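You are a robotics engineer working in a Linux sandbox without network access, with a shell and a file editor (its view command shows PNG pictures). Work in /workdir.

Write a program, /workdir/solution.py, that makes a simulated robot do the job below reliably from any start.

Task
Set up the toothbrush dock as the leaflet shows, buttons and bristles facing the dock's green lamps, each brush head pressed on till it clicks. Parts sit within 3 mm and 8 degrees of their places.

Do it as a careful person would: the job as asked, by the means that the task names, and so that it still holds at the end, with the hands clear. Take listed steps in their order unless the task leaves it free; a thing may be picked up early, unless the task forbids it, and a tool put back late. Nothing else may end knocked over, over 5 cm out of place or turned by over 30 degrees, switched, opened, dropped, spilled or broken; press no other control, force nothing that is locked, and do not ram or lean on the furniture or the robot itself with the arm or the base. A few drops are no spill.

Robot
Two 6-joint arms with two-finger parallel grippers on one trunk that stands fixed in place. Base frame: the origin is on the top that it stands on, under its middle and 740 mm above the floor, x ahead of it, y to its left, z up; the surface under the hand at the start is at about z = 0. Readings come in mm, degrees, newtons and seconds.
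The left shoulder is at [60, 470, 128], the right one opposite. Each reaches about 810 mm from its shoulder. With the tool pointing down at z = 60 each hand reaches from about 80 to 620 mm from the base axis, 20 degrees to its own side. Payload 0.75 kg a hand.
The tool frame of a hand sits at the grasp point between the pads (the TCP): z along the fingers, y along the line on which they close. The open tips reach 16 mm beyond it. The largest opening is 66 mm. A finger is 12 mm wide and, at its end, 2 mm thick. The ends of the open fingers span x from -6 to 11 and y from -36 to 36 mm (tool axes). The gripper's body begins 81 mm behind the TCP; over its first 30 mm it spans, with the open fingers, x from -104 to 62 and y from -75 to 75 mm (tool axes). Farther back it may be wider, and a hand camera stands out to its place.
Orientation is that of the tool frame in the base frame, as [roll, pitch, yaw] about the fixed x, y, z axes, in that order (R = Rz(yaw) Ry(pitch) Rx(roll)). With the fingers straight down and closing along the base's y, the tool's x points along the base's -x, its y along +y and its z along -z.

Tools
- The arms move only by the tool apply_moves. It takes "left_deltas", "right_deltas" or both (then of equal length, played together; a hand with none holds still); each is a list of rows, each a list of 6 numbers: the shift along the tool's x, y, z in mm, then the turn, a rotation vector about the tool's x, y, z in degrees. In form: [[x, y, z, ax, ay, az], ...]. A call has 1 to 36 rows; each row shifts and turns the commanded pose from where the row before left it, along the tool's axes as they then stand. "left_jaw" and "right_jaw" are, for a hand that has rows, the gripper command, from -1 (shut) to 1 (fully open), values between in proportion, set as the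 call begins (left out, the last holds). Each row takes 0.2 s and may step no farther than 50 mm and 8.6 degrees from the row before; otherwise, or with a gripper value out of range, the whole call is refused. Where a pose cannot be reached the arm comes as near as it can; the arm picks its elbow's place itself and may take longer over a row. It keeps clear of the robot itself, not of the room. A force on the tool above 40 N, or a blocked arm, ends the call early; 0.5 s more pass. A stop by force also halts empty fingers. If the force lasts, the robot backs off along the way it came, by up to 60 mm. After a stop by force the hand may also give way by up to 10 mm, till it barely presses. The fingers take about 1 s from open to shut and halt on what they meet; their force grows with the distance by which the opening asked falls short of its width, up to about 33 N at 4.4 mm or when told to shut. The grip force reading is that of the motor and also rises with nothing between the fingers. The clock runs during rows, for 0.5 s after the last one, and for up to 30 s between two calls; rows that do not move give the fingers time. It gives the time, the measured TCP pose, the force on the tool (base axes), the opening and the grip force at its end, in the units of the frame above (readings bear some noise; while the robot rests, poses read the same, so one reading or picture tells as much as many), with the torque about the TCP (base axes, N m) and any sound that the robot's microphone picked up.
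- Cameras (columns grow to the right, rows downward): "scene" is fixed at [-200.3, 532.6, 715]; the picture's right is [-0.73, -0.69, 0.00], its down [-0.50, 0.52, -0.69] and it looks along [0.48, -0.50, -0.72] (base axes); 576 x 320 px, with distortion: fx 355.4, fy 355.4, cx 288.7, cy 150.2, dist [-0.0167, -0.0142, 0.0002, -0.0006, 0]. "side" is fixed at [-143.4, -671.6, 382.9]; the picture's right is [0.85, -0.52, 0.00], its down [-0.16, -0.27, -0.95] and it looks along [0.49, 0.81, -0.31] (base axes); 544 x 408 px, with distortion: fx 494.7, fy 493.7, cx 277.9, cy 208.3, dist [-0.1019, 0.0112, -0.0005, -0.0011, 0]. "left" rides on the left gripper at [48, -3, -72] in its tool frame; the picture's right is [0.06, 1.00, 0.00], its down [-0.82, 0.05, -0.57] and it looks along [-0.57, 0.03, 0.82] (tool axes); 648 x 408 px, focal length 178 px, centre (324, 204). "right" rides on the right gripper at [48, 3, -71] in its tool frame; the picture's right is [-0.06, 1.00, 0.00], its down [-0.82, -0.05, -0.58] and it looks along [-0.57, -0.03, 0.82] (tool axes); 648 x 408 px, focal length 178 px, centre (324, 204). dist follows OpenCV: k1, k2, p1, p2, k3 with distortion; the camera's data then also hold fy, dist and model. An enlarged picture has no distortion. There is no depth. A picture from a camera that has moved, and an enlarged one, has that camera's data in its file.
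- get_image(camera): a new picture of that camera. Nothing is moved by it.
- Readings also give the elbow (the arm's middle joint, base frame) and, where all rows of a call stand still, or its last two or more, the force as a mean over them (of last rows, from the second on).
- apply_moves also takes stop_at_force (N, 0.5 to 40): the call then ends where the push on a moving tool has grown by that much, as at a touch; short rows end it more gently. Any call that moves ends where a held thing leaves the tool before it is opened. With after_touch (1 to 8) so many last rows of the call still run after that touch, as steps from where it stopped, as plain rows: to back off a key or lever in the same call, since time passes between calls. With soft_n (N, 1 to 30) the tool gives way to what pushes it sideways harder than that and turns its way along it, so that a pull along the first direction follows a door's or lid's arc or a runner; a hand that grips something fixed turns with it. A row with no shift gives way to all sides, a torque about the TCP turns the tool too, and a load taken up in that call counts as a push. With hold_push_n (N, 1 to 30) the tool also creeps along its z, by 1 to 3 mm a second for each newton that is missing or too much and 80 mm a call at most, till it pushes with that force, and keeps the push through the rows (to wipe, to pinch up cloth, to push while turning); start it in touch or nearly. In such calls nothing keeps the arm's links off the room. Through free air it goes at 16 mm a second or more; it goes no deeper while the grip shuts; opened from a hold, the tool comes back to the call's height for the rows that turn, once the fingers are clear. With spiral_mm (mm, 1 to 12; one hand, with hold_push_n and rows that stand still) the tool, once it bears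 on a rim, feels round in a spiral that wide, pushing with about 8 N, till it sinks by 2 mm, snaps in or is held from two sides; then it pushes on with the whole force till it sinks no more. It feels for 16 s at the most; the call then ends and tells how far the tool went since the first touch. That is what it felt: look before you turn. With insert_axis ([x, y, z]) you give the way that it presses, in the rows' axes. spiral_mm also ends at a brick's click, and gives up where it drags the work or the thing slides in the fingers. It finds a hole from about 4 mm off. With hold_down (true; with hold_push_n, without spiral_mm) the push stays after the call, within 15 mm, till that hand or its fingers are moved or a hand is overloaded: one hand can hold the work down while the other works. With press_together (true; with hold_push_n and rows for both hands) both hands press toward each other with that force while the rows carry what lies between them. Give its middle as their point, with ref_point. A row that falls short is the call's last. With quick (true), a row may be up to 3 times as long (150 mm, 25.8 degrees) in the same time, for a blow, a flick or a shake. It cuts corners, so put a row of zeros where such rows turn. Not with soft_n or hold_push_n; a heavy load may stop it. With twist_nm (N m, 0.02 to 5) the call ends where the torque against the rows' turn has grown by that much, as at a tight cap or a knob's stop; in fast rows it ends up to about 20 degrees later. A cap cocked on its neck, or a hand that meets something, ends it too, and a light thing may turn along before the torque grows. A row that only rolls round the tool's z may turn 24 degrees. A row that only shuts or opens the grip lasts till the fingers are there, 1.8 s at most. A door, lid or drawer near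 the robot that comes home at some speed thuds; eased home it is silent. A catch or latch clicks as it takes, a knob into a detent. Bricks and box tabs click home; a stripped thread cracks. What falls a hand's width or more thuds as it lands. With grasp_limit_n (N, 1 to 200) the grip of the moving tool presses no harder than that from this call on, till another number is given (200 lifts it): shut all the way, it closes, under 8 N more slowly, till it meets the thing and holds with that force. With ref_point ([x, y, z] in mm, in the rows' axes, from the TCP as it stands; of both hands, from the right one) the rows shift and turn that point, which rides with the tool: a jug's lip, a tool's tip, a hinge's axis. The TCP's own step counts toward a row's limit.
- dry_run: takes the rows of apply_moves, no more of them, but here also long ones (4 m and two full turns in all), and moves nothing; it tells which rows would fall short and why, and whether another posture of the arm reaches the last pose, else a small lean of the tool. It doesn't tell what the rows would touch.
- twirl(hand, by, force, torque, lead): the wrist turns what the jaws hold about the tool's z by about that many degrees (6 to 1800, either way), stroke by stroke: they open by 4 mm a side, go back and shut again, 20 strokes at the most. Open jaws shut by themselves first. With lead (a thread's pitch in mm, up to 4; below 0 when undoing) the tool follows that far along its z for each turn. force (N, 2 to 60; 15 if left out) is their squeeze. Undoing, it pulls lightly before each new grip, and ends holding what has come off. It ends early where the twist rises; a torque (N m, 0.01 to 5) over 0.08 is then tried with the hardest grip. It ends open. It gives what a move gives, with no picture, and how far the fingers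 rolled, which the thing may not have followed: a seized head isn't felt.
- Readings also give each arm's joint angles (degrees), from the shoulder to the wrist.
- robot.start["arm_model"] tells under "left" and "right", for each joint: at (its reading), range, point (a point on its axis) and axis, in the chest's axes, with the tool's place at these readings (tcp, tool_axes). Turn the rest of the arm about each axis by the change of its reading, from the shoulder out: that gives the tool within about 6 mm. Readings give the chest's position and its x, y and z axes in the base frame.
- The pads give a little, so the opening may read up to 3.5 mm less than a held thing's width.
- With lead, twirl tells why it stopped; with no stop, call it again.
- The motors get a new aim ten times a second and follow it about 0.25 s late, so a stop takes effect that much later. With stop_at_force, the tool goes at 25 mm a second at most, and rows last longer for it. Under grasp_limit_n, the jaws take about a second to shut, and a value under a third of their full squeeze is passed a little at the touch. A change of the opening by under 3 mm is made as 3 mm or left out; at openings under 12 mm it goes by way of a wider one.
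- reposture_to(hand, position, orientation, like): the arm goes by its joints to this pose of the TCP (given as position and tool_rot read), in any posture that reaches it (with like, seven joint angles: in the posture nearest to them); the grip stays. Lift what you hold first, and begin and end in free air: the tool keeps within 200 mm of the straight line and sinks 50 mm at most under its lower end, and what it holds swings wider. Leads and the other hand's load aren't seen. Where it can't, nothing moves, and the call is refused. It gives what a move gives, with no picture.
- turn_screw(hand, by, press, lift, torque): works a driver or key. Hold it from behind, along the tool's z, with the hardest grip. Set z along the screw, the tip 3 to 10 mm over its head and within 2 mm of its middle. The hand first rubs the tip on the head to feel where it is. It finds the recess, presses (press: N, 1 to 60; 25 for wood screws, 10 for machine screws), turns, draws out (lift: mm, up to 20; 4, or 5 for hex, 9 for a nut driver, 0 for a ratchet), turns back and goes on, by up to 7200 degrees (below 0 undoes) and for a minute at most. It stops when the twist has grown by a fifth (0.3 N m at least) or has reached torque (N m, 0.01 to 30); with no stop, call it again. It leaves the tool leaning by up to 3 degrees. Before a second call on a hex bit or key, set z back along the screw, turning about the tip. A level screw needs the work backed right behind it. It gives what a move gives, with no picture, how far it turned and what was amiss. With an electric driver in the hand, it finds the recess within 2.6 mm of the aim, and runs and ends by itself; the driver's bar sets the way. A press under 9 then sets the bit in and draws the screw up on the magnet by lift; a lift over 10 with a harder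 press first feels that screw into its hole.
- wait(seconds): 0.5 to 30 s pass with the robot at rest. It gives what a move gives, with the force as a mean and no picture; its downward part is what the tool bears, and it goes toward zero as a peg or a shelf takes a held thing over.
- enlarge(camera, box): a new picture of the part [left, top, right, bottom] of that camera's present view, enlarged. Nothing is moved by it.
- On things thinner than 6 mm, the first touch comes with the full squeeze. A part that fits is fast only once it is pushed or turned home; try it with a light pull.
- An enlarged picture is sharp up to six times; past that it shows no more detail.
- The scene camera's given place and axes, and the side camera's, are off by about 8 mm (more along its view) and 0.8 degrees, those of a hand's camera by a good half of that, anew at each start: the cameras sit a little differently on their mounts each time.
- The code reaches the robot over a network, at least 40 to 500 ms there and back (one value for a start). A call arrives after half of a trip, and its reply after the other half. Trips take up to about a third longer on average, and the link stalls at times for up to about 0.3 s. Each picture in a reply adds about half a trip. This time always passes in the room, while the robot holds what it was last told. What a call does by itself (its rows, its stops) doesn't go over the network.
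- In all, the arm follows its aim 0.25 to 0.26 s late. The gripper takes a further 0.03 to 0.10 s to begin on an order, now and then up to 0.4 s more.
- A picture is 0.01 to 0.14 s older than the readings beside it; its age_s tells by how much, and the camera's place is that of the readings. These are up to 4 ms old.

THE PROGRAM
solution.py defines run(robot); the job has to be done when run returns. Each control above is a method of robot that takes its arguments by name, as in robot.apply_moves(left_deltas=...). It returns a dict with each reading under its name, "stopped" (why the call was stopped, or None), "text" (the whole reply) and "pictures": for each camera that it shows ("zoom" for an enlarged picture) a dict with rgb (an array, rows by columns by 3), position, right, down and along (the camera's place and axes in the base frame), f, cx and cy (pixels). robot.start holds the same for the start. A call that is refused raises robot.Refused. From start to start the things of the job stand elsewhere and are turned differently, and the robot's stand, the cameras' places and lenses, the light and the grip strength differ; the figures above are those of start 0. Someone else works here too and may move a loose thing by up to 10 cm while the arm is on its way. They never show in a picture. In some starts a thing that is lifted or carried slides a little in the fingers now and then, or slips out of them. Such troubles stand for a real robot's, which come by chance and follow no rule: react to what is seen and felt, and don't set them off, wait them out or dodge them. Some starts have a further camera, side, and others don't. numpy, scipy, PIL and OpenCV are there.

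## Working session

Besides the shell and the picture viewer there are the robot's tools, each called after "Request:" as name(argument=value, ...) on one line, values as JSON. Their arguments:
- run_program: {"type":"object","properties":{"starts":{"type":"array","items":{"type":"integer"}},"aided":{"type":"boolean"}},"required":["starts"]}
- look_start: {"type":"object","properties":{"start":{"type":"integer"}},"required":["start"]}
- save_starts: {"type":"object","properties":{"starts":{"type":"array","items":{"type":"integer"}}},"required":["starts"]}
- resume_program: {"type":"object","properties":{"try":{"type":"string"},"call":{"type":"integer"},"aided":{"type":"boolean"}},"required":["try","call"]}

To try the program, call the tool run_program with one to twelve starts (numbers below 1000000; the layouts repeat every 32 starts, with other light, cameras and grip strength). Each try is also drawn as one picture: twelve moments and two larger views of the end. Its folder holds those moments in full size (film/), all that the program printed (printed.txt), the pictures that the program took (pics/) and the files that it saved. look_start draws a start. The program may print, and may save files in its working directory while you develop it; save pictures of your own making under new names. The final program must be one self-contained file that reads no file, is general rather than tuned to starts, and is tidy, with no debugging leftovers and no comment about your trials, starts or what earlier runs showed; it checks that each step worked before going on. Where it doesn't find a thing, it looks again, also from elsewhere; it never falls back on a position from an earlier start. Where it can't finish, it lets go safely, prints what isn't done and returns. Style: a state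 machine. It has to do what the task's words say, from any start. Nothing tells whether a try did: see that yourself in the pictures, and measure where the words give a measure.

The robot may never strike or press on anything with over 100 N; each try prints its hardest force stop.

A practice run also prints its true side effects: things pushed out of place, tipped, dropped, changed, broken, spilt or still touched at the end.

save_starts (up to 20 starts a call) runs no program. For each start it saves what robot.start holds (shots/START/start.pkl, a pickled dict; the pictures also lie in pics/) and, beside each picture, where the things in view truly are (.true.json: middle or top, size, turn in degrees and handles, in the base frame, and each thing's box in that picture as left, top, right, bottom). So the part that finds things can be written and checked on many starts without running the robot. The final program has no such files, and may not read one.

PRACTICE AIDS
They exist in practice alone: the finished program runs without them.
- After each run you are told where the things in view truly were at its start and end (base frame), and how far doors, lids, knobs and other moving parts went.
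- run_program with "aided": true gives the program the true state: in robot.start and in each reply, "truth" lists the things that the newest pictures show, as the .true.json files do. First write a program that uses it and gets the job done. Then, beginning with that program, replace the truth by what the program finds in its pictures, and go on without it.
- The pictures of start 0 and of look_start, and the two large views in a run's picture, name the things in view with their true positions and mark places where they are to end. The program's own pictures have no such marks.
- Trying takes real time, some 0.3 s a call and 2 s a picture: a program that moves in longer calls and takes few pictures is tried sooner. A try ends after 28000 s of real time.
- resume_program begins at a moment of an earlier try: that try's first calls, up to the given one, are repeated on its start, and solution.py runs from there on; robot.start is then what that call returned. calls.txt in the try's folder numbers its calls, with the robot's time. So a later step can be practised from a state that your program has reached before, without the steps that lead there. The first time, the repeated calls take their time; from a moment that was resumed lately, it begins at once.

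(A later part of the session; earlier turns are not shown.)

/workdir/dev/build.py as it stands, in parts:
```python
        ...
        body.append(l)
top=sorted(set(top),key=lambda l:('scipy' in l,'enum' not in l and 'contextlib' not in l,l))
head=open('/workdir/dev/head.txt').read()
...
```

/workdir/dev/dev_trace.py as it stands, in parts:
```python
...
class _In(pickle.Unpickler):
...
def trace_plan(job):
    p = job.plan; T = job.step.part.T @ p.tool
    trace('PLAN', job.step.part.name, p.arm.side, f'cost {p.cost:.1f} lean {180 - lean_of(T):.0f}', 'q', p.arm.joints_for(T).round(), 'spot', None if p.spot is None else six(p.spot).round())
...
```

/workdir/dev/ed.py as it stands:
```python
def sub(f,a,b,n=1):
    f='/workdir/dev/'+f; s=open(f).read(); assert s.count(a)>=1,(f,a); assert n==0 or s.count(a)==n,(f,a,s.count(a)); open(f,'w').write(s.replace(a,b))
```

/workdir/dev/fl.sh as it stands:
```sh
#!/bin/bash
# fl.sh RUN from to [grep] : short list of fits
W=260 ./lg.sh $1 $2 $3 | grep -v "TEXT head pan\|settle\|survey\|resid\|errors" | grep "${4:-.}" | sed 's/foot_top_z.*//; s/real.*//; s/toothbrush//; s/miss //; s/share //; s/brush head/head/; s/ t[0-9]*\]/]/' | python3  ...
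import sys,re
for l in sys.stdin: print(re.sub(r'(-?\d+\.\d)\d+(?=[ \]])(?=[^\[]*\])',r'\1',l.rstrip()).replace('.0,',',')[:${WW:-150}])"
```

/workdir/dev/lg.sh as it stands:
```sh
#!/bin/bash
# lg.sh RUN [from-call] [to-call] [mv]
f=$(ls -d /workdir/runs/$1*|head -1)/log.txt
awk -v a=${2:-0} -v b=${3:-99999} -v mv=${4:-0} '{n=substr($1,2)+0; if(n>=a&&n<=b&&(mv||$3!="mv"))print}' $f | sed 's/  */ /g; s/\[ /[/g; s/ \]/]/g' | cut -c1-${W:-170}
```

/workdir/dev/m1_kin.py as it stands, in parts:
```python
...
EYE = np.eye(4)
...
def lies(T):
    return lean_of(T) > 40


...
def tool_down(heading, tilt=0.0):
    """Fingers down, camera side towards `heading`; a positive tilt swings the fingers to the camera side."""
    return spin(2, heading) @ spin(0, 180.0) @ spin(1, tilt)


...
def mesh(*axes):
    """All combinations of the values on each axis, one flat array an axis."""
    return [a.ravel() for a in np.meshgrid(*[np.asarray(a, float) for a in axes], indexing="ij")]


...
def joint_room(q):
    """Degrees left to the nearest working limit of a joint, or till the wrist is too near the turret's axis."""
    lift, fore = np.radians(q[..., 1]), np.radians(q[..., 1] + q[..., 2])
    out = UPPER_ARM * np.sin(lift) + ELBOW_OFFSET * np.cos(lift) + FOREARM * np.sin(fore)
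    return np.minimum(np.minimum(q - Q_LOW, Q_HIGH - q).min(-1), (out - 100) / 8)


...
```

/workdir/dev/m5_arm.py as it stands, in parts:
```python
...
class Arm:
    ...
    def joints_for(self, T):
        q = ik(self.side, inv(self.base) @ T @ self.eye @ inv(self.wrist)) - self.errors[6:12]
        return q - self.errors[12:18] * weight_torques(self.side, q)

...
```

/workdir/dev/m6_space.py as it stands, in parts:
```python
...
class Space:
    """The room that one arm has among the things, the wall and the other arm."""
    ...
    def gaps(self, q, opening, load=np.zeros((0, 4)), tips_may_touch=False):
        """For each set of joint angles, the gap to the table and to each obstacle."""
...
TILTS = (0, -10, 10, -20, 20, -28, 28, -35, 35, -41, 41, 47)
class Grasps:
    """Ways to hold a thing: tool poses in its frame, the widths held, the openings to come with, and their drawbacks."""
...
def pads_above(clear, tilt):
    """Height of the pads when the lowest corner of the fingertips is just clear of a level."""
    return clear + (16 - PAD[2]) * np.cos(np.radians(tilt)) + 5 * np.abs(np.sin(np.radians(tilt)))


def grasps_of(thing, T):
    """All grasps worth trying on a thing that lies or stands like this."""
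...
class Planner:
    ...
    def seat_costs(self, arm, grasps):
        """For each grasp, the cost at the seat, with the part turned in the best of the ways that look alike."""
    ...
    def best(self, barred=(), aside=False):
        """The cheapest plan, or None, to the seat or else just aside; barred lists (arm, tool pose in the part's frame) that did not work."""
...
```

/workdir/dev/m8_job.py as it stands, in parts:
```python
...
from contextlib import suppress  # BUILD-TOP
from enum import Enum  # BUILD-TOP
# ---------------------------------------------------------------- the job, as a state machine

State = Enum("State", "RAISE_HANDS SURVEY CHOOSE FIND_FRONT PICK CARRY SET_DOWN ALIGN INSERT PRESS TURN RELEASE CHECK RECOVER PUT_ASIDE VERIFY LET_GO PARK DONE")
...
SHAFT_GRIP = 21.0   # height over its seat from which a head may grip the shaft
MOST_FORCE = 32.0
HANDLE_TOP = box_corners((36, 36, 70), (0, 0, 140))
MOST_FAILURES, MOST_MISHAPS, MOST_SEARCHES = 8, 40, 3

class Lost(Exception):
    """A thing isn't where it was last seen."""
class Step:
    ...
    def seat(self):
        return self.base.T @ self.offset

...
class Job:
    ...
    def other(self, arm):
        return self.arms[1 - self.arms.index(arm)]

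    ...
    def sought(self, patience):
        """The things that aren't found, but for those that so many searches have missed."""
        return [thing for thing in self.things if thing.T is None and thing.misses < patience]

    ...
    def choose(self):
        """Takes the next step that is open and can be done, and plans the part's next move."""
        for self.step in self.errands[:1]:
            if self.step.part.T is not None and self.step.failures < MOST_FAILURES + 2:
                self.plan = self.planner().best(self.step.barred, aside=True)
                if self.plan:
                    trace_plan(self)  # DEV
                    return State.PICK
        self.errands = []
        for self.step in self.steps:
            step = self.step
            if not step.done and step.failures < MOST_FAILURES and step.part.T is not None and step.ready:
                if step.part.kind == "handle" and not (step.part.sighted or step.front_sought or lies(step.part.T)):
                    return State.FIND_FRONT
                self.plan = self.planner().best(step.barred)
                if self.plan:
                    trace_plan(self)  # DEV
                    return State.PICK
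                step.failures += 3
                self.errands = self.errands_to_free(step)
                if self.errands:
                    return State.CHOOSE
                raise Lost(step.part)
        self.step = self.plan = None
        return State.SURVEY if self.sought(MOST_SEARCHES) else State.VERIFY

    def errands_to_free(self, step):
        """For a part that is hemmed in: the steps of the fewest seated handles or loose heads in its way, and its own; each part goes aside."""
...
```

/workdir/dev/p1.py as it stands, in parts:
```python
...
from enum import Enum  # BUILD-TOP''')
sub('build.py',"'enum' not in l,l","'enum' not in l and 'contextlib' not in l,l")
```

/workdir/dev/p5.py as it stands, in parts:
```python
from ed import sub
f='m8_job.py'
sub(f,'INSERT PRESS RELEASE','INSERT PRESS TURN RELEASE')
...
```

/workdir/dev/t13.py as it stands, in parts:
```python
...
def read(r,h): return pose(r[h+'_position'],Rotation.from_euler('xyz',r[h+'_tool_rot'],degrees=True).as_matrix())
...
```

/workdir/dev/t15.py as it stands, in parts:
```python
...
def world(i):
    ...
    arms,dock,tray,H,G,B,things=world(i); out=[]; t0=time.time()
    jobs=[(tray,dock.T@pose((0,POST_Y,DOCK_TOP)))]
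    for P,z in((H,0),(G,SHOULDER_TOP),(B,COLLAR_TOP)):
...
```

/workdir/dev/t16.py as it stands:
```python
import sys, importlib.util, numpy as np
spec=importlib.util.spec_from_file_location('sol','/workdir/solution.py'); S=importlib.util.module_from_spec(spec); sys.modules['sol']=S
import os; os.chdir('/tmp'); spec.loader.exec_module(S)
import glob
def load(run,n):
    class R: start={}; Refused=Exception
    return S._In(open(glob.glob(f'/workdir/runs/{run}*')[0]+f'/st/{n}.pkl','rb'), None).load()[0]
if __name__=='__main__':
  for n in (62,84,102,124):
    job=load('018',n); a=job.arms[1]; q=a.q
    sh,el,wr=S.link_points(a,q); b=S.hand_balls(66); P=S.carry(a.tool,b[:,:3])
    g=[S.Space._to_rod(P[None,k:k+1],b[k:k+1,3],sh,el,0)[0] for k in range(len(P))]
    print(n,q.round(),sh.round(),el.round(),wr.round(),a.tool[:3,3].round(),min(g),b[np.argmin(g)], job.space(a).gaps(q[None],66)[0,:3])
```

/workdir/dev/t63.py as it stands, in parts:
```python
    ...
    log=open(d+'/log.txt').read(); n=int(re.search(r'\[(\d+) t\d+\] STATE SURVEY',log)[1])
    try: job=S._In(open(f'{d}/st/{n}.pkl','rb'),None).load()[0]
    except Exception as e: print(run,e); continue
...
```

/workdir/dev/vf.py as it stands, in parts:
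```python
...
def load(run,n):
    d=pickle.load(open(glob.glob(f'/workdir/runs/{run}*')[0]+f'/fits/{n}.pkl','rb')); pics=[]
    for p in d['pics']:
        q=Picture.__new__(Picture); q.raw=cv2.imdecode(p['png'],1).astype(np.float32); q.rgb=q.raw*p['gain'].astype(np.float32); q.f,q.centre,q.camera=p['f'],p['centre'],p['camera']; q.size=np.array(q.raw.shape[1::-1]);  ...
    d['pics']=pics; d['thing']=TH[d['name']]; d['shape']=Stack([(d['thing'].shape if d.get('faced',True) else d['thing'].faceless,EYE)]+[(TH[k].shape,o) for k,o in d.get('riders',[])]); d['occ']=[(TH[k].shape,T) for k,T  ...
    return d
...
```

```bash
cd /workdir/dev && cat > t65.py <<'E'
import pickle,re,numpy as np
from m1_kin import *
np.set_printoptions(precision=0,suppress=True,linewidth=200)
rec=pickle.load(open('/workdir/runs/014_start0/rec.pkl','rb'))
for z,head,tilt,q,txt in rec:
    m=re.search(r'row ([\d, ]+) \((row \d+: [^;]*)',txt)
    print(z,head,tilt,'last q',q[-1][1:5], (m[1][:30],m[2][-40:],q[min(int(m[1].split(',')[0])-5,len(q)-1)][1:5]) if m else 'ok') if z<100 else 0
E
python3 t65.py; grep -h "out of reach" /workdir/runs/03[0-7]_*/log.txt | grep " mv " | cut -c1-300 | head
```

```text
10 180 0 last q [-22. 158.   0.  43.] ('19', " 19: the arm would meet the robot's body", array([-22., 158.,   0.,  43.]))
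10 180 25 last q [-16. 159.   0.  61.] ('23, 24, 25, 26, 27', " 23: the arm would meet the robot's body", array([ -8., 152.,   0.,  61.]))
10 90 -25 last q [-15. 159. -26.  53.] ('16, 17, 18, 19, 20, 21', " 16: the arm would meet the robot's body", array([ -7., 151., -29.,  51.]))
10 90 0 last q [-22. 158.  -0.  43.] ('17, 18, 19', " 17: the arm would meet the robot's body", array([-17., 155.,  -0.,  42.]))
10 90 25 last q [-15. 159.  26.  53.] ('17, 18, 19, 20, 21', " 17: the arm would meet the robot's body", array([ -9., 153.,  29.,  52.]))
10 -90 -25 last q [-15. 159.  26.  53.] ('17, 18, 19, 20, 21', " 17: the arm would meet the robot's body", array([ -9., 153.,  29.,  52.]))
10 -90 0 last q [-22. 158.  -0.  43.] ('17, 18, 19', " 17: the arm would meet the robot's body", array([-17., 155.,  -0.,  42.]))
10 -90 25 last q [-15. 159. -26.  53.] ('16, 17, 18, 19, 20, 21', " 16: the arm would meet the robot's body", array([ -7., 151., -29.,  51.]))
10 15 -25 last q [ 10. 128.  -5.  67.] ok
10 15 0 last q [-22. 158.  -0.  43.] ('18, 19', " 18: the arm would meet the robot's body", array([-19., 157.,  -0.,  43.]))
10 15 25 last q [-14. 158.  37.  16.] ('9, 10', "w 9: the arm would meet the robot's body", array([-12., 156.,  37.,  16.]))
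60 180 -25 last q [-35. 159.   0.  31.] ok
60 180 0 last q [-46. 160.   0.  67.] ('22, 23, 24', " 22: the arm would meet the robot's body", array([-40., 157.,   0.,  63.]))
60 180 25 last q [-35. 159.  -0.  81.] ('22, 23, 24, 25, 26, 27, 28, 29', " 22: the arm would meet the robot's body", array([-16., 146.,   0.,  75.]))
60 90 -25 last q [-36. 159. -19.  75.] ('18, 19, 20, 21, 22, 23, 24, 25', " 18: the arm would meet the robot's body", array([-21., 150., -24.,  65.]))
60 90 0 last q [-46. 160.  -0.  67.] ('19, 20, 21, 22, 23, 24', " 19: the arm would meet the robot's body", array([-32., 153.,  -0.,  59.]))
60 90 25 last q [-36. 159.  19.  75.] ('19, 20, 21, 22, 23, 24, 25', " 19: the arm would meet the robot's body", array([-23., 152.,  24.,  66.]))
60 -90 -25 last q [-36. 159.  19.  75.] ('19, 20, 21, 22, 23, 24, 25', " 19: the arm would meet the robot's body", array([-23., 152.,  24.,  66.]))
60 -90 0 last q [-46. 160.  -0.  67.] ('19, 20, 21, 22, 23, 24', " 19: the arm would meet the robot's body", array([-32., 153.,  -0.,  59.]))
60 -90 25 last q [-36. 159. -19.  75.] ('18, 19, 20, 21, 22, 23, 24, 25', " 18: the arm would meet the robot's body", array([-21., 150., -24.,  65.]))
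60 15 -25 last q [ -5. 135.  -4.  75.] ok
60 15 0 last q [-46. 160.  -0.  67.] ('21, 22, 23, 24', " 21: the arm would meet the robot's body", array([-37., 156.,  -0.,  61.]))
60 15 25 last q [-37. 160.  18.  36.] ok
[664 t995]    mv r 5 [ 212. -399.   45.] err [ 0.14  3.69  1.81 -0.28 -5.69  0.17] cmd [ 0.24  4.44  2.19 -0.02 -6.07  0.33] q [ 25. -25. 152.  -1.  54. -45.] F [-0.  0.  1.] w 39.6  right hand out of reach, approached as far as the arm can: row 3 (row 3: the arm would meet the robot's body; short b
[365 t622]    mv r 5 [ 213. -399.   43.] err [ 0.18  2.98  1.64 -0.14 -4.67  0.38] cmd [ 0.08  3.1   1.87 -0.04 -4.91  0.32] q [ 25. -24. 152.  -1.  54. -46.] F [-1.  0.  1.] w 40.3  right hand out of reach, approached as far as the arm can: row 4 (row 4: the arm would meet the robot's body; short b
[83 t190]    mv l 5 [230. 402.  37.] err [ 0.3   1.29  0.95 -0.25 -2.57  0.4 ] cmd [ 0.38  1.4   1.18 -0.05 -2.81  0.28] q [-22. -19. 150.   3.  52. -73.] F [-0. -0.  1.] w 66.0  left hand out of reach, approached as far as the arm can: row 4 (row 4: the arm would meet the robot's body; short by 8.0
[354 t640]    mv r 5 [ 211. -402.   46.] err [-0.13  4.03  1.67  0.03 -5.65 -0.27] cmd [-0.2   4.16  1.9  -0.06 -5.89 -0.27] q [ 25. -26. 152.  -1.  55. -45.] F [ 0. -0.  0.] w 40.0  right hand out of reach, approached as far as the arm can: row 3 (row 3: the arm would meet the robot's body; short b
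[83 t216]    mv l 5 [230. 404.  38.] err [ 0.22  1.85  0.87 -0.33 -2.79  0.53] cmd [ 0.31  1.97  1.1  -0.14 -3.02  0.41] q [-22. -20. 150.   3.  53. -72.] F [ 1. -0.  2.] w 66.1  left hand out of reach, approached as far as the arm can: row 4 (row 4: the arm would meet the robot's body; short by 9.0
```

```bash
cd /workdir/dev && sed -i 's/^TILTS = .*/TILTS = (0, -10, 10, -20, 20, -28, 28, -35, 35, -41, 41, -47, 47, -52)/' m6_space.py && sed -e 's/    jobs=\[(tray/    if i==17: tray.T=upright(20,258,0,-170)\n    jobs=[(tray/' t15.py > t66.py && python3 t66.py 17 3 1 12 30 18; grep -n "def make_tray" -A26 m4_parts.py | cut -c1-200; grep -n "^TRAY\|^POST\|^DOCK" m4_parts.py
```

```text
17 l20(18) l20(9) l0(4) NONE r20(19)>l20(5) r52(29) l28(11) l35(13) l20(5) r0(30)>l35(20) 3s
3 l28(20) l10(4) l35(24) l0(3) NONE NONE r41(19) r0(13)>l10(2) r0(15)>l20(5) r0(11)>l0(1) 4s
1 l41(35) l0(3) l0(3) l0(3) l0(5) l35(14) r28(10) r28(10) r10(3) r0(13)>l10(2) 3s
12 l20(38)>r10(16) l0(14)>r10(3) l20(13) l0(14)>r10(3) r10(3) r10(3) r10(2) r10(4) r10(4) r10(2) 4s
30 l10(19) l0(3) l0(3) l0(3) l0(2) l20(5) r35(13) r0(12)>l0(1) r10(13)>l0(1) r0(12)>l0(2) 4s
18 l35(30) l0(3) l0(3) l0(3) l20(7) r41(20) l0(2) r0(12)>l0(1) l20(7) r20(5) 2s
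159:def make_tray():
160-    size = (172, 56, 16)
161-    x, y = mesh(np.linspace(-78, 78, 9), (-20, 0, 20))
162-    walls = [(pose((0, k * 26.8, 8)), np.array([86, 1.2, 8])) for k in (-1, 1)] + [(pose((k * 84.8, 0, 8)), np.array([1.2, 28, 8])) for k in (-1, 1)]
163-    return Thing("drip tray", "tray", tray_shape(), SLATE, size, slab_probes(size, 8), walls, balls=np.column_stack([x, y, 0 * x + 8, 0 * x + 8]))
164-
165-
166-def make_handle(colour):
167-    probes = around(3, np.linspace(22, 130, 8), 2), np.vstack([around(26, (40, 85, 125), 6), around(4, (-22, 172), 3)])
168-    handle = Thing(COLOUR_NAMES[colour] + " handle", "handle", handle_shape(colour), colour, (28, 28, SHAFT_TOP), probes, [],
169-                   [((0, 0, 14), (0, 0, 128), 14), ((0, 0, 140), (0, 0, 170), 5)], balls_along((0, 0, 14), (0, 0, 130), 14, 8))
170-    handle.faced, handle.faceless = False, handle_shape(colour, panel=False)
171-    return handle
172-
173-
174-def make_ring(colour):
175-    return Thing(COLOUR_NAMES[colour] + " ring", "ring", ring_shape(colour), colour, (23, 23, 9), (around(9.2, [6], 10), around(21, [4], 10)), [],
176-                 [((0, 0, -2), (0, 0, -1), 11.5)], np.column_stack([around(7, [4.5], 6), np.full(6, 4.5)]))
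177-
178-
179-def make_head(number):
180-    probes = around(1, np.linspace(5, 70, 9), 2), np.vstack([around(18, (10, 35, 60), 6), around(3, (-13, 90), 3)])
181-    return Thing(f"brush head {number}", "head", head_shape(), WHITE, (15.4, 15.4, 77.5), probes, [],
182-                 [((0, 0, 8), (0, 0, 61), 7.5), ((0, 0, 70.5), (0, -5, 70.5), 7.5)], balls_along((0, 0, 8), (0, -2, 69.5), 8, 5))
183-
184-
185-def make_holder(name, size, pitch, level, peg_top=0.0):
5:DOCK_TOP, POST_PITCH, POST_Y, POST_TOP = 24.0, 60.0, 5.4, 42.0
6:TRAY_FLOOR = 4.0
```

```bash
cd /workdir/dev && cat > t64.py <<'E'
from t15 import *
np.set_printoptions(precision=1,suppress=True,linewidth=200)
arms,dock,tray,H,G,B,things=world(17); part=tray; arm=arms[0]
x,y,h,d,t=mesh((-76,-70,-64,-58),(-26.8,26.8),(0,180),(-40,-30,-20,-10,0,10,20,30,40),TILTS)
for o in (16,22):
  g=Grasps(tool_down(h+d,t),np.column_stack([x,y,pads_above(4.5,t)]),23,o,0); info=np.column_stack([x,y,h,d,t])
  q=arm.joints_for(part.T@g.tools); room=np.minimum(joint_room(q),(150-q[:,2])); sp=Space(arm,None,[(t_,t_.T) for t_ in things])
  a=sp.gaps(q,o,tips_may_touch=True); gaps=np.column_stack([a[:,0],a[:,1:3].min(1),a[:,3:].min(1)])
  m=np.minimum(room*2,gaps.min(1))
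  for k in np.argsort(-m)[:6]: print(o,'   ',info[k],'q',q[k].round(),'room',room[k].round(1),'gaps table/base/other',gaps[k])
E
python3 t64.py; grep -n "def tray_shape" -A14 m4_parts.py | cut -c1-200; grep -h "PLAN drip" /workdir/runs/03[0-7]_*/log.txt | sed 's/.*PLAN//' | cut -c1-70 | sort -k5 -n | tail -8;  grep -h "grip .* 2.5$" /workdir/runs/0[23]*/log.txt | head
```

```text
16     [-58.   26.8 180.  -30.  -47. ] q [-76.   4. 148. -55.  59. 148.] room 0.2 gaps table/base/other [14.  29.4  0.2]
16     [-58.   26.8 180.  -30.  -52. ] q [-73.   8. 148. -57.  63. 154.] room 2.3 gaps table/base/other [10.  27.6 -0.7]
16     [-70.   26.8 180.  -30.  -47. ] q [-73.   4. 149. -53.  60. 149.] room 1.3 gaps table/base/other [14.  23.2 -1.2]
16     [-70.   26.8 180.  -30.  -52. ] q [-70.   8. 148. -55.  64. 155.] room 1.9 gaps table/base/other [10.  21.7 -1.3]
16     [-76.   26.8   0.  -40.   47. ] q [-73.   8. 144. -46.  64. -28.] room 3.2 gaps table/base/other [11.7 36.3 -1.4]
16     [-58.   26.8   0.  -30.   47. ] q [-75.   5. 148. -55.  59. -30.] room 1.4 gaps table/base/other [11.7 28.1 -1.6]
22     [-58.   26.8 180.  -30.  -47. ] q [-76.   4. 148. -55.  59. 148.] room 0.2 gaps table/base/other [14.  29.4  0.3]
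22     [-58.   26.8 180.  -30.  -52. ] q [-73.   8. 148. -57.  63. 154.] room 2.3 gaps table/base/other [10.  27.6 -0.7]
22     [-76.   26.8   0.  -30.   47. ] q [-70.   5. 149. -52.  60. -28.] room 1.3 gaps table/base/other [11.7 19.5 -1.2]
22     [-76.   26.8 180.  -40.  -47. ] q [-74.   7. 144. -46.  65. 151.] room 2.1 gaps table/base/other [14.  36.  -1.2]
22     [-76.   26.8   0.  -40.   41. ] q [-76.   4. 145. -43.  60. -33.] room -0.2 gaps table/base/other [13.4 36.2 -1.2]
22     [-76.   26.8   0.  -40.   47. ] q [-73.   8. 144. -46.  64. -28.] room 3.2 gaps table/base/other [11.7 36.3 -1.2]
21:def tray_shape():
22-    shape = Shape().box((172, 56, 16), (0, 0, 8), SLATE, 4, 1.0, solid=False).patch((166.7, 50.7), pose((0, 0, 15.55)), WHITE, 4, hollow=True)
23-    for k in (-1, 0, 1):
24-        shape.circle(5.45, TRAY_FLOOR, (0, 1), (-1, 0), SLATE, 28, marking=True, frame=pose((k * POST_PITCH, 0, 0)))
25-    for k in (-1, 1):
26-        shape.solid(box_corners((171.4, 1.9, 15.4), (0, k * 26.75, 8))).solid(box_corners((1.9, 55.4, 15.4), (k * 84.75, 0, 8)))
27-    return shape.solid(box_corners((171.4, 55.4, 3.4), (0, 0, 2)))
28-
29-
30-def handle_shape(colour, panel=True):
31-    shape = Shape().turned([(12.0, 0), (13.9, 3), (13.9, 30), (14.0, 60), (13.9, 90), (13.25, 115), (11.85, 139), (10.6, SHOULDER_TOP)], colour, 2.5, 32)
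32-    shape.thin_below(85.0, 0 if colour == BLACK else 1)   # seen from above, its glossy flanks mirror what lies around
33-    shape.turned([(6.55, SHOULDER_TOP), (6.55, COLLAR_TOP - 1.1), (5.45, COLLAR_TOP)], WHITE, 1.7)
34-    shape.turned([(2.04, COLLAR_TOP), (2.04, SHAFT_TOP - 0.6), (1.44, SHAFT_TOP)], STEEL, 1.7, 12)
35-    if panel:
 drip tray left cost 32.1 lean 21 q [ -5.   0. 135.  -9.  63. 149.] sp
 drip tray left cost 35.7 lean 10 q [-73.   4. 129.  -9.  54. 124.] sp
 drip tray left cost 36.6 lean 20 q [-71.  11. 122. -18.  61. -49.] sp
 drip tray left cost 39.2 lean 20 q [-70.   4. 132. -31.  42.  98.] sp
 drip tray left cost 40.7 lean 47 q [-62.  21. 122. -34.  77. -32.] sp
 drip tray left cost 52.4 lean 35 q [-75.   6. 136. -50.  49. 125.] sp
 drip tray left cost 52.4 lean 35 q [-75.   6. 136. -50.  49. 125.] sp
 drip tray left cost 54.3 lean 35 q [-74.   6. 137. -50.  48. -55.] sp
[87 t171] grip 2.1 2.5
[101 t209] grip 2.1 2.5
[144 t263] grip 2.1 2.5
[86 t182] grip 2.0 2.5
[111 t221] grip 2.0 2.5
[86 t185] grip 2.0 2.5
[88 t185] grip 2.0 2.5
```

```bash
cd /workdir/dev && cat > t64.py <<'E'
from t15 import *
np.set_printoptions(precision=1,suppress=True,linewidth=200)
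arms,dock,tray,H,G,B,things=world(17); part=tray; arm=arms[0]
x,y,h,d,t=mesh((-76,-70,-64,-58,-50),(26.8,),(0,180),(-40,-35,-30,-25),TILTS)
for c in (4.5,7,8.5):
 for o in (22,32):
  g=Grasps(tool_down(h+d,t),np.column_stack([x,y,pads_above(c,t)]),23,o,0); info=np.column_stack([x,y,h,d,t])
  q=arm.joints_for(part.T@g.tools); room=np.minimum(joint_room(q),(150-q[:,2])); sp=Space(arm,None,[(t_,t_.T) for t_ in things])
  a=sp.gaps(q,o,tips_may_touch=True); gaps=np.column_stack([a[:,0],a[:,1:3].min(1),a[:,3:].min(1)])
  m=np.minimum(room*2,gaps.min(1))
  for k in np.argsort(-m)[:3]: print(c,o,'   ',info[k],'q',q[k].round(),'room',room[k].round(1),'gaps table/base/other',gaps[k], a[k].argmin())
E
python3 t64.py
```

```text
4.5 22     [-50.   26.8 180.  -30.  -52. ] q [-75.   8. 147. -59.  62. 153.] room 1.2 gaps table/base/other [10.  31.9  1.9] 5
4.5 22     [-58.   26.8 180.  -30.  -47. ] q [-76.   4. 148. -55.  59. 148.] room 0.2 gaps table/base/other [14.  29.4  0.3] 6
4.5 22     [-50.   26.8 180.  -35.  -52. ] q [-76.  10. 145. -55.  64. 153.] room 0.1 gaps table/base/other [10.  39.5 -0.1] 5
4.5 32     [-50.   26.8 180.  -30.  -52. ] q [-75.   8. 147. -59.  62. 153.] room 1.2 gaps table/base/other [10.  31.9  1.8] 6
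4.5 32     [-50.   26.8 180.  -35.  -52. ] q [-76.  10. 145. -55.  64. 153.] room 0.1 gaps table/base/other [10.  39.5  1.8] 6
4.5 32     [-50.   26.8 180.  -25.  -52. ] q [-74.   6. 150. -63.  60. 153.] room -0.1 gaps table/base/other [10.  24.9  1.8] 6
7 22     [-50.   26.8 180.  -30.  -52. ] q [-75.   7. 147. -59.  62. 152.] room 1.2 gaps table/base/other [12.5 32.3  2.7] 5
7 22     [-58.   26.8 180.  -30.  -52. ] q [-73.   7. 148. -57.  63. 153.] room 2.4 gaps table/base/other [12.5 28.1  0.7] 6
7 22     [-64.   26.8 180.  -35.  -47. ] q [-75.   5. 146. -51.  62. 149.] room 0.6 gaps table/base/other [16.5 34.1  0.5] 6
7 32     [-50.   26.8 180.  -30.  -52. ] q [-75.   7. 147. -59.  62. 152.] room 1.2 gaps table/base/other [12.5 32.3  4.3] 6
7 32     [-64.   26.8 180.  -30.  -47. ] q [-74.   3. 148. -54.  60. 148.] room 1.7 gaps table/base/other [16.5 26.8  0.8] 6
7 32     [-58.   26.8 180.  -30.  -47. ] q [-76.   3. 148. -55.  60. 148.] room 0.2 gaps table/base/other [16.5 30.   0.8] 6
8.5 22     [-50.   26.8 180.  -30.  -52. ] q [-75.   7. 147. -58.  63. 152.] room 1.2 gaps table/base/other [14.  32.6  3.6] 5
8.5 22     [-64.   26.8 180.  -30.  -47. ] q [-74.   3. 148. -54.  60. 148.] room 1.7 gaps table/base/other [18.  27.2  2. ] 6
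8.5 22     [-58.   26.8 180.  -30.  -52. ] q [-73.   7. 148. -57.  63. 153.] room 2.4 gaps table/base/other [14.  28.4  1.8] 6
8.5 32     [-50.   26.8 180.  -30.  -52. ] q [-75.   7. 147. -58.  63. 152.] room 1.2 gaps table/base/other [14.  32.6  5.8] 6
8.5 32     [-58.   26.8 180.  -30.  -52. ] q [-73.   7. 148. -57.  63. 153.] room 2.4 gaps table/base/other [14.  28.4  0.8] 6
8.5 32     [-64.   26.8 180.  -30.  -47. ] q [-74.   3. 148. -54.  60. 148.] room 1.7 gaps table/base/other [18.  27.2  0.8] 6
```

```bash
cd /workdir/dev && cat > /tmp/x.py <<'E'
from ed import sub
sub('m8_job.py','''from enum import Enum  # BUILD-TOP
''','''from enum import Enum  # BUILD-TOP
from itertools import permutations  # BUILD-TOP
''')
sub('m8_job.py','''        for self.step in self.steps:
            step = self.step
            if not step.done and step.failures < MOST_FAILURES and step.part.T is not None and step.ready:
                if step.part.kind == "handle" and not (step.part.sighted or step.front_sought or lies(step.part.T)):
                    return State.FIND_FRONT
                self.plan = self.planner().best(step.barred)
                if self.plan:
                    trace_plan(self)  # DEV
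                    return State.PICK
                step.failures += 3
                self.errands = self.errands_to_free(step)
                if self.errands:
                    return State.CHOOSE
                raise Lost(step.part)
        self.step = self.plan = None
        return State.SURVEY if self.sought(MOST_SEARCHES) else State.VERIFY
''','''        steps = [step for step in self.steps if not step.done and step.failures < MOST_FAILURES and step.part.T is not None and step.ready]
        if not steps:
            self.step = self.plan = None
            return State.SURVEY if self.sought(MOST_SEARCHES) else State.VERIFY
        self.step = step = self.first_of([step for step in steps if step.part.kind == steps[0].part.kind])
        if step.part.kind == "handle" and not (step.part.sighted or step.front_sought or lies(step.part.T)):
            return State.FIND_FRONT
        self.plan = self.planner().best(step.barred)
        if self.plan:
            trace_plan(self)  # DEV
            return State.PICK
        step.failures += 3
        self.errands = self.errands_to_free(step)
        if not self.errands:
            raise Lost(step.part)
        return State.CHOOSE

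    def first_of(self, steps):
        """The first of these steps, unless it takes another order to keep the earlier parts from shutting in a later seat."""
        def seat_cost(step, before):
            placed = dict(self.placed(but=step.part)) | {other.part: other.seat for other in before}
            planner = Planner(self.arms, list(placed.items()), step.part, step.seat)
            return min(planner.seat_costs(arm, grasps_of(step.part, EYE)).min() for arm in self.arms)

        if len(steps) > 1 and steps[0].part.kind != "ring":
            for order in permutations(steps):
                if all(seat_cost(step, order[:k]) < AWKWARD for k, step in enumerate(order)):
                    return order[0]
        return steps[0]
''')
sub('m8_job.py','''MOST_FORCE = 32.0
''','''MOST_FORCE = 32.0
AWKWARD = 30.0   # cost of a grasp at a seat from which another order of steps is sought
''')
sub('build.py',"'enum' not in l and 'contextlib' not in l","'enum' not in l and 'contextlib' not in l and 'itertools' not in l")
E
PYTHONPATH=. python3 /tmp/x.py; python3 build.py; cat > t67.py <<'E'
from t16 import *
import re,time
for d in sorted(glob.glob('/workdir/runs/03[4567]_*')):
    log=open(d+'/log.txt').read(); n=int(re.search(r'\[(\d+) t\d+\] STATE CHOOSE',log)[1])
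    job=S._In(open(f'{d}/st/{n}.pkl','rb'),None).load()[0]; job.leaflet_guess=None; t=time.time()
    job.steps[0].part.T=job.steps[0].seat; out=[]
    if any(s.part.T is None for s in job.steps[1:4]+job.steps[7:]): continue
    for group in (job.steps[1:4],job.steps[7:]):
        group=list(group)
        while group:
            s=job.first_of(group); group.remove(s); s.part.T=s.seat; out.append(job.steps.index(s))
    if out!=[1,2,3,7,8,9] or time.time()-t>3: print(d[-11:],out,round(time.time()-t,1))
E
python3 t67.py
```

```text
2537 lines
```

```bash
cd /workdir/dev && cat > t68.py <<'E'
from t16 import *
import re,time,itertools
for run in ('036_start49','037_start49','036_start35','035_start33'):
    d='/workdir/runs/'+run; log=open(d+'/log.txt').read(); n=int(re.search(r'\[(\d+) t\d+\] STATE CHOOSE',log)[1])
    job=S._In(open(f'{d}/st/{n}.pkl','rb'),None).load()[0]; job.leaflet_guess=None
    job.steps[0].part.T=job.steps[0].seat
    def cost(step,before):
        placed=dict(job.placed(but=step.part))|{o.part:o.seat for o in before}
        p=S.Planner(job.arms,list(placed.items()),step.part,step.seat)
        return round(float(min(p.seat_costs(a,S.grasps_of(step.part,S.EYE)).min() for a in job.arms)),0)
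    for g in (job.steps[1:4],job.steps[7:]):
        t=time.time(); print(run,[(''.join(str(g.index(s)) for s in o),[cost(s,o[:k]) for k,s in enumerate(o)]) for o in itertools.permutations(g)],round(time.time()-t,1))
        for s in g: s.part.T=s.seat
E
python3 t68.py
```

```text
036_start49 [('012', [3.0, 2.0, 21.0]), ('021', [3.0, 21.0, 2.0]), ('102', [1.0, 6.0, 21.0]), ('120', [1.0, 8.0, 6.0]), ('201', [8.0, 3.0, 2.0]), ('210', [8.0, 1.0, 6.0])] 0.3
036_start49 [('012', [2.0, 1.0, 8.0]), ('021', [2.0, 5.0, 1.0]), ('102', [1.0, 2.0, 8.0]), ('120', [1.0, 5.0, 2.0]), ('201', [5.0, 2.0, 1.0]), ('210', [5.0, 1.0, 2.0])] 0.3
037_start49 [('012', [3.0, 2.0, 21.0]), ('021', [3.0, 21.0, 2.0]), ('102', [1.0, 7.0, 21.0]), ('120', [1.0, 9.0, 7.0]), ('201', [9.0, 3.0, 2.0]), ('210', [9.0, 1.0, 7.0])] 0.3
037_start49 [('012', [2.0, 1.0, 8.0]), ('021', [2.0, 5.0, 1.0]), ('102', [1.0, 2.0, 8.0]), ('120', [1.0, 5.0, 2.0]), ('201', [5.0, 2.0, 1.0]), ('210', [5.0, 1.0, 2.0])] 0.3
036_start35 [('012', [2.0, 12.0, 2.0]), ('021', [2.0, 2.0, 12.0]), ('102', [6.0, 2.0, 2.0]), ('120', [6.0, 1.0, 4.0]), ('201', [1.0, 4.0, 12.0]), ('210', [1.0, 6.0, 4.0])] 0.4
036_start35 [('012', [1.0, 3.0, 1.0]), ('021', [1.0, 1.0, 3.0]), ('102', [3.0, 1.0, 1.0]), ('120', [3.0, 1.0, 1.0]), ('201', [1.0, 1.0, 3.0]), ('210', [1.0, 3.0, 1.0])] 0.4
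035_start33 [('012', [1.0, 2.0, 2.0]), ('021', [1.0, 2.0, 2.0]), ('102', [1.0, 2.0, 2.0]), ('120', [1.0, 1.0, 3.0]), ('201', [1.0, 2.0, 2.0]), ('210', [1.0, 1.0, 3.0])] 0.5
035_start33 [('012', [1.0, 1.0, 1.0]), ('021', [1.0, 1.0, 1.0]), ('102', [1.0, 1.0, 1.0]), ('120', [1.0, 1.0, 1.0]), ('201', [1.0, 1.0, 1.0]), ('210', [1.0, 1.0, 1.0])] 0.4
```

```bash
cd /workdir/dev && cat > /tmp/x.py <<'E'
from ed import sub
sub('m8_job.py','''        if len(steps) > 1 and steps[0].part.kind != "ring":
            for order in permutations(steps):
                if all(seat_cost(step, order[:k]) < AWKWARD for k, step in enumerate(order)):
                    return order[0]
        return steps[0]
''','''        if len(steps) == 1 or steps[0].part.kind == "ring":
            return steps[0]
        return min(permutations(steps), key=lambda order: max(AWKWARD, *(seat_cost(step, order[:k]) for k, step in enumerate(order))))[0]
''')
sub('m8_job.py','AWKWARD = 30.0   # cost of a grasp at a seat from which another order of steps is sought','AWKWARD = 10.0   # cost of a grasp at a seat beyond which another order of the steps is sought')
E
PYTHONPATH=. python3 /tmp/x.py; python3 build.py; python3 t67.py; cat > x6.py <<'E'
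_choose = Job.choose
def _ch(self):
    if not hasattr(self, 'k'):
        self.k = 1; self.errands = [self.steps[5], self.steps[4]]
    if not self.errands: return State.PARK
    return _choose(self)
Job.choose = _ch
E
python3 build.py x6.py
```

```text
2535 lines
034_start22 [2, 3, 1, 7, 8, 9] 0.7
035_start34 [2, 3, 1, 7, 8, 9] 0.9
036_start35 [2, 1, 3, 7, 8, 9] 1.1
036_start49 [2, 3, 1, 7, 8, 9] 0.7
037_start47 [2, 1, 3, 7, 8, 9] 1.0
037_start49 [2, 3, 1, 7, 8, 9] 0.7
2543 lines
```

Request:
run_program(starts=[49,17], aided=true)

```text
start 49: the program ran to its end; ended at 335 s after 146 calls; force stops 0; side effects: none; picture: runs/038_start49/film.png
truly, at the start (base frame, mm): toothbrush dock middle [110.0, 126.0, 21.0], turned -178.0 degrees; drip tray middle [-102.0, 254.0, 8.0], turned -151.0 degrees; pink toothbrush handle middle [299.0, 283.0, 93.0], turned -41.0 degrees; yellow name ring middle [-37.0, -207.0, 5.0], turned -47.0 degrees; black toothbrush handle middle [225.0, 390.0, 93.0], turned -77.0 degrees; green name ring middle [69.0, -271.0, 5.0], turned -16.0 degrees; teal toothbrush handle middle [262.0, 337.0, 93.0], turned -47.0 degrees; orange name ring middle [185.0, -43.0, 5.0], turned -167.0 degrees; brush head middle [255.0, -134.0, 50.0], turned -97.0 degrees; brush head middle [249.0, -188.0, 50.0], turned -97.0 degrees; brush head middle [242.0, -243.0, 50.0], turned -97.0 degrees; handle block middle [262.0, 337.0, 12.0], turned -55.0 degrees; peg board middle [250.0, -188.0, 14.0], turned -97.0 degrees; leaflet middle [472.0, 92.0, 133.0], turned -91.0 degrees
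truly, at the end (base frame, mm): toothbrush dock middle [110.0, 126.0, 21.0], turned -178.0 degrees; drip tray middle [-102.0, 254.0, 8.0], turned -151.0 degrees; pink toothbrush handle middle [299.0, 283.0, 93.0], turned -41.0 degrees; yellow name ring middle [-23.0, -188.0, 12.0], turned -62.0 degrees; black toothbrush handle middle [225.0, 390.0, 93.0], turned -77.0 degrees; green name ring middle [69.0, -271.0, 5.0], turned -16.0 degrees; teal toothbrush handle middle [262.0, 337.0, 93.0], turned -47.0 degrees; orange name ring middle [185.0, -43.0, 5.0], turned -167.0 degrees; brush head middle [255.0, -134.0, 50.0], turned -97.0 degrees; brush head middle [249.0, -188.0, 50.0], turned -97.0 degrees; brush head middle [242.0, -243.0, 50.0], turned -97.0 degrees; handle block middle [262.0, 337.0, 12.0], turned -55.0 degrees; peg board middle [250.0, -188.0, 14.0], turned -97.0 degrees
Not in place: drip tray, black handle, pink handle, teal handle, green ring, yellow ring, orange ring, brush head 1, brush head 2, brush head 3

start 17: the program ran to its end; ended at 314 s after 157 calls; force stops 0; side effects: none; picture: runs/038_start17/film.png
truly, at the start (base frame, mm): toothbrush dock middle [110.0, 126.0, 21.0], turned -178.0 degrees; drip tray middle [-102.0, 254.0, 8.0], turned -151.0 degrees; pink toothbrush handle middle [299.0, 283.0, 93.0], turned -41.0 degrees; yellow name ring middle [-37.0, -207.0, 5.0], turned -47.0 degrees; black toothbrush handle middle [225.0, 390.0, 93.0], turned -77.0 degrees; green name ring middle [69.0, -271.0, 5.0], turned -16.0 degrees; teal toothbrush handle middle [262.0, 337.0, 93.0], turned -47.0 degrees; orange name ring middle [185.0, -43.0, 5.0], turned -167.0 degrees; brush head middle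 [255.0, -134.0, 50.0], turned -97.0 degrees; brush head middle [249.0, -188.0, 50.0], turned -97.0 degrees; brush head middle [242.0, -243.0, 50.0], turned -97.0 degrees; leaflet middle [472.0, 92.0, 133.0], turned -91.0 degrees; peg board middle [250.0, -188.0, 14.0], turned -97.0 degrees; handle block middle [262.0, 337.0, 12.0], turned -55.0 degrees
truly, at the end (base frame, mm): toothbrush dock middle [110.0, 126.0, 21.0], turned -178.0 degrees; drip tray middle [-102.0, 254.0, 8.0], turned -151.0 degrees; pink toothbrush handle middle [299.0, 283.0, 93.0], turned -41.0 degrees; yellow name ring middle [342.0, -283.0, 5.0], turned -165.0 degrees; black toothbrush handle middle [225.0, 390.0, 93.0], turned -77.0 degrees; green name ring middle [131.0, -284.0, 5.0], turned -16.0 degrees; teal toothbrush handle middle [262.0, 337.0, 93.0], turned -47.0 degrees; orange name ring middle [185.0, -43.0, 5.0], turned -167.0 degrees; brush head middle [255.0, -134.0, 50.0], turned -97.0 degrees; brush head middle [249.0, -188.0, 50.0], turned -97.0 degrees; brush head middle [242.0, -243.0, 50.0], turned -97.0 degrees; handle block middle [262.0, 337.0, 12.0], turned -55.0 degrees; peg board middle [250.0, -188.0, 14.0], turned -97.0 degrees
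Not in place: drip tray, black handle, pink handle, teal handle, green ring, yellow ring, orange ring, brush head 1, brush head 2, brush head 3
```

```bash
cd /workdir/dev && for r in 038_start49 038_start17; do n=$(grep -m1 "STATE CHOOSE" ../runs/$r/log.txt | sed 's/\[\([0-9]*\).*/\1/'); echo == $r; WW=175 ./fl.sh $r $n 200 | grep -v survey | head -44; done
```

```text
== 038_start49
[95] fit 22 yellow ring r 0.98 n 99 0.19 sur 0.2 f 1071 moved [-0.9 -0.8 -0.4 -0. -0. -0.0] true [-37, -207, 5.0] -47 tilt=0
[95] STATE CHOOSE
[95] PLAN yellow ring right cost 40.1 lean 52 q [74. 11. 143. 65. 60. -148.] spot [345. -385. 0. 0. 0. 0.]
[95] STATE PICK yellow ring
[97] fit 23 yellow ring r 0.98 n 94 0.18 sur 1.1 f 774 moved [0.0 -0.7 -0.8 -0.2 -0.1 0.0] true [-37, -207, 5.0] -47 tilt=0
[100] fit 24 yellow ring r 0.81 n 68 0.44 sur 1.6 f 1071 moved [-1.1 0.5 -1.1 -0.2 -0.1 0.0] true [-37, -207, 5.0] -47 tilt=0
[100] grasp off [0.6 0.8 -1.5 -0.0 0. -0.0]
[101] grip 21.6 23.0
[103] fit 25 yellow ring r 0.95 n 57 0.15 sur 1.3 f 1071 moved [1.1 -0.1 0.4 -0.0 0.0 -0.0] true [-38, -209, 65.0] -47 tilt=0
[103] fit 26 yellow ring r 0.95 n 57 0.14 sur 2.2 f 1071 moved [1.2 -0.1 0.5 -0.0 -0.0 -0.0] true [-38, -209, 65.0] -47 tilt=0
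[103] STATE CARRY yellow ring
[104] TEXT stopped in row 4 (right hand): the held thing left the tool; the commanded pose is now the measured one
[104] INTERRUPTED stopped in row 4 (right hand): the held thing left the tool; the commanded pose is now the measured one
[104] STATE RECOVER yellow ring
[106] STATE SURVEY yellow ring
[120] guesses yellow ring [(0.25, array([-21., -182., 0., 0., 0., 0.])), (0.69, array([-16., -182., 12., -52., -91., 91.]))]
[122] fit 27 yellow ring r 0.33 n 34 0.83 sur 0.4 f 999 moved [-3.6 -2.9 -0.4 -0.2 0.1 -0.0] true [-23, -188, 12.0] -62 tilt=90
[125] fit 28 yellow ring r 0.38 n 38 0.83 sur 0.7 f 1071 moved [-6.1 -3.4 -1.0 0.2 -0.2 -0.1] true [-23, -188, 12.0] -62 tilt=90
[127] fit 29 yellow ring r 1.00 n 68 0.31 sur 0.6 f 845 moved [-1.1 0.6 1.4 -0.1 2.0 0.0] true [-23, -188, 12.0] -62 tilt=90
[127] STATE CHOOSE yellow ring
[127] LOST drip tray
[127] STATE RECOVER drip tray
[128] STATE SURVEY drip tray
[145] fit 30 drip tray l 0.91 n 285 0.41 sur 0.1 f 604 moved [-0.2 -0.3 -0.1 0.0 -0.0 -0.0] true [-102, 254, 8.0] -151 tilt=0
[145] STATE CHOOSE drip tray
[145] STATE PARK drip tray
== 038_start17
[93] fit 21 yellow ring r 0.97 n 99 0.26 sur 0.3 f 982 moved [-0.5 -0.0 -0.4 -0.1 -0.1 -0.] true [-37, -207, 5.0] -47 tilt=0
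[93] STATE CHOOSE
[93] PLAN yellow ring right cost 40.2 lean 52 q [75. 11. 143. 65. 59. -147.] spot [345. -280. 0. 0. 0. 0.]
[93] STATE PICK yellow ring
[95] fit 22 yellow ring r 0.99 n 86 0.17 sur 0.7 f 1066 moved [0.1 -0.0 0.5 -0.0 -0.0 -0.0] true [-37, -207, 5.0] -47 tilt=0
[98] fit 23 yellow ring r 0.84 n 71 0.40 sur 1.0 f 1071 moved [-1.3 0.4 -0.0 -0.0 -0.1 0.0] true [-37, -207, 5.0] -47 tilt=0
[98] grasp off [1.0 -0.1 -1.3 0.2 -0.1 0.0]
[99] grip 21.7 23.0
[100] TEXT stopped in row 6 (right hand): the held thing left the tool; the commanded pose is now the measured one
[100] INTERRUPTED stopped in row 6 (right hand): the held thing left the tool; the commanded pose is now the measured one
[100] STATE RECOVER yellow ring
[102] STATE SURVEY yellow ring
[116] guesses yellow ring [(0.1, array([-31., -208., 0., 0., 0., 0.])), (0.27, array([-22., -204., 12., -88., -24., 24.]))]
[118] fit 24 yellow ring r 0.96 n 98 0.29 sur 0.7 f 1045 moved [-1.7 3.3 -0.1 -0.0 -0.1 -0.0] true [-36, -208, 5.0] -54 tilt=0
[118] STATE CHOOSE yellow ring
[118] PLAN yellow ring right cost 59.9 lean 52 q [74. 11. 144. 65. 59. -147.] spot [345. -280. 0. 0. 0. 0.]
[118] STATE PICK yellow ring
[120] fit 25 yellow ring r 1.00 n 86 0.25 sur 0.5 f 1064 moved [0.2 0.3 0.3 -0.0 -0.0 -0.0] true [-36, -208, 5.0] -54 tilt=0
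[123] fit 26 yellow ring r 0.75 n 64 0.35 sur 1.0 f 1071 moved [-1.2 0.6 0.2 -0.0 -0.0 0.] true [-36, -208, 5.0] -54 tilt=0
[123] grasp off [0.5 0.6 -0.9 0.2 0.1 0.1]
[124] grip 21.4 23.0
[126] fit 27 yellow ring r 0.92 n 57 0.23 sur 0.7 f 1071 moved [0.5 -0.0 0.3 0.0 0.2 0.0] true [-36, -210, 64.0] -55 tilt=0
[126] fit 28 yellow ring r 0.79 n 50 0.47 sur 2.3 f 1071 moved [-5.1 1.3 -1.7 -0.2 -2.3 0.0] true [-36, -210, 64.0] -55 tilt=0
[126] STATE CARRY yellow ring
[127] STATE SET_DOWN yellow ring
[128] fit 29 yellow ring r 0.74 n 46 0.12 sur 0.2 f 1071 moved [0.1 -0.0 0.0 -0. -0.0 0.] true [339, -283, 63.0] -165 tilt=1
[128] fit 30 yellow ring r 0.81 n 52 0.46 sur 2.4 f 1071 moved [-5.6 1.2 -2.1 -0.5 -2.5 -0.0] true [339, -283, 63.0] -165 tilt=1
[134] lower 1.0 2.38 [-0.6 -0.1 3.4]
[135] lower -1.0 2.29 [-2.7 -1. 8.9]
[135] STATE RELEASE yellow ring
[138] STATE CHECK yellow ring
[139] fit 31 yellow ring r 0.98 n 84 0.18 sur 2.4 f 1057 moved [-1.8 1.7 1.8 0.1 0. -0.0] true [342, -283, 5.0] -165 tilt=0
[139] STATE CHOOSE yellow ring
[139] PLAN green ring right cost 14.5 lean 20 q [69. -8. 147. 22. 51. -126.] spot [135. -280. 0. 0. 0. 0.]
[139] STATE PICK green ring
[141] fit 32 green ring r 0.87 n 90 0.45 sur 0.5 f 1071 moved [0.3 -0.4 0.4 -0.1 -0.0 -0.] true [69, -271, 5.0] -16 tilt=0
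[144] fit 33 green ring r 0.77 n 70 0.23 sur 0.7 f 1071 moved [0.1 0.4 0.5 -0.1 -0.1 -0.0] true [69, -271, 5.0] -16 tilt=0
[144] grasp off [0.0 0.8 0.7 -0.1 -0.2 0.1]
[145] grip 21.4 23.0
[147] fit 34 green ring r 0.90 n 57 0.15 sur 0.8 f 1071 moved [-0.6 0.0 0.4 -0.0 0.1 -0.0] true [69, -274, 63.0] -16 tilt=0
[147] fit 35 green ring r 0.90 n 57 0.14 sur 0.2 f 1071 moved [-0.7 0.0 0.3 -0.0 0.1 -0.0] true [69, -274, 63.0] -16 tilt=0
[147] STATE CARRY green ring
[148] STATE SET_DOWN green ring
[149] fit 36 green ring r 0.90 n 57 0.12 sur 0.1 f 1071 moved [-0.0 0.0 -0.0 0.0 0.0 0.0] true [132, -286, 62.0] -16 tilt=0
```

```bash
cd /workdir/dev && python3 build.py
```

```text
2535 lines
```

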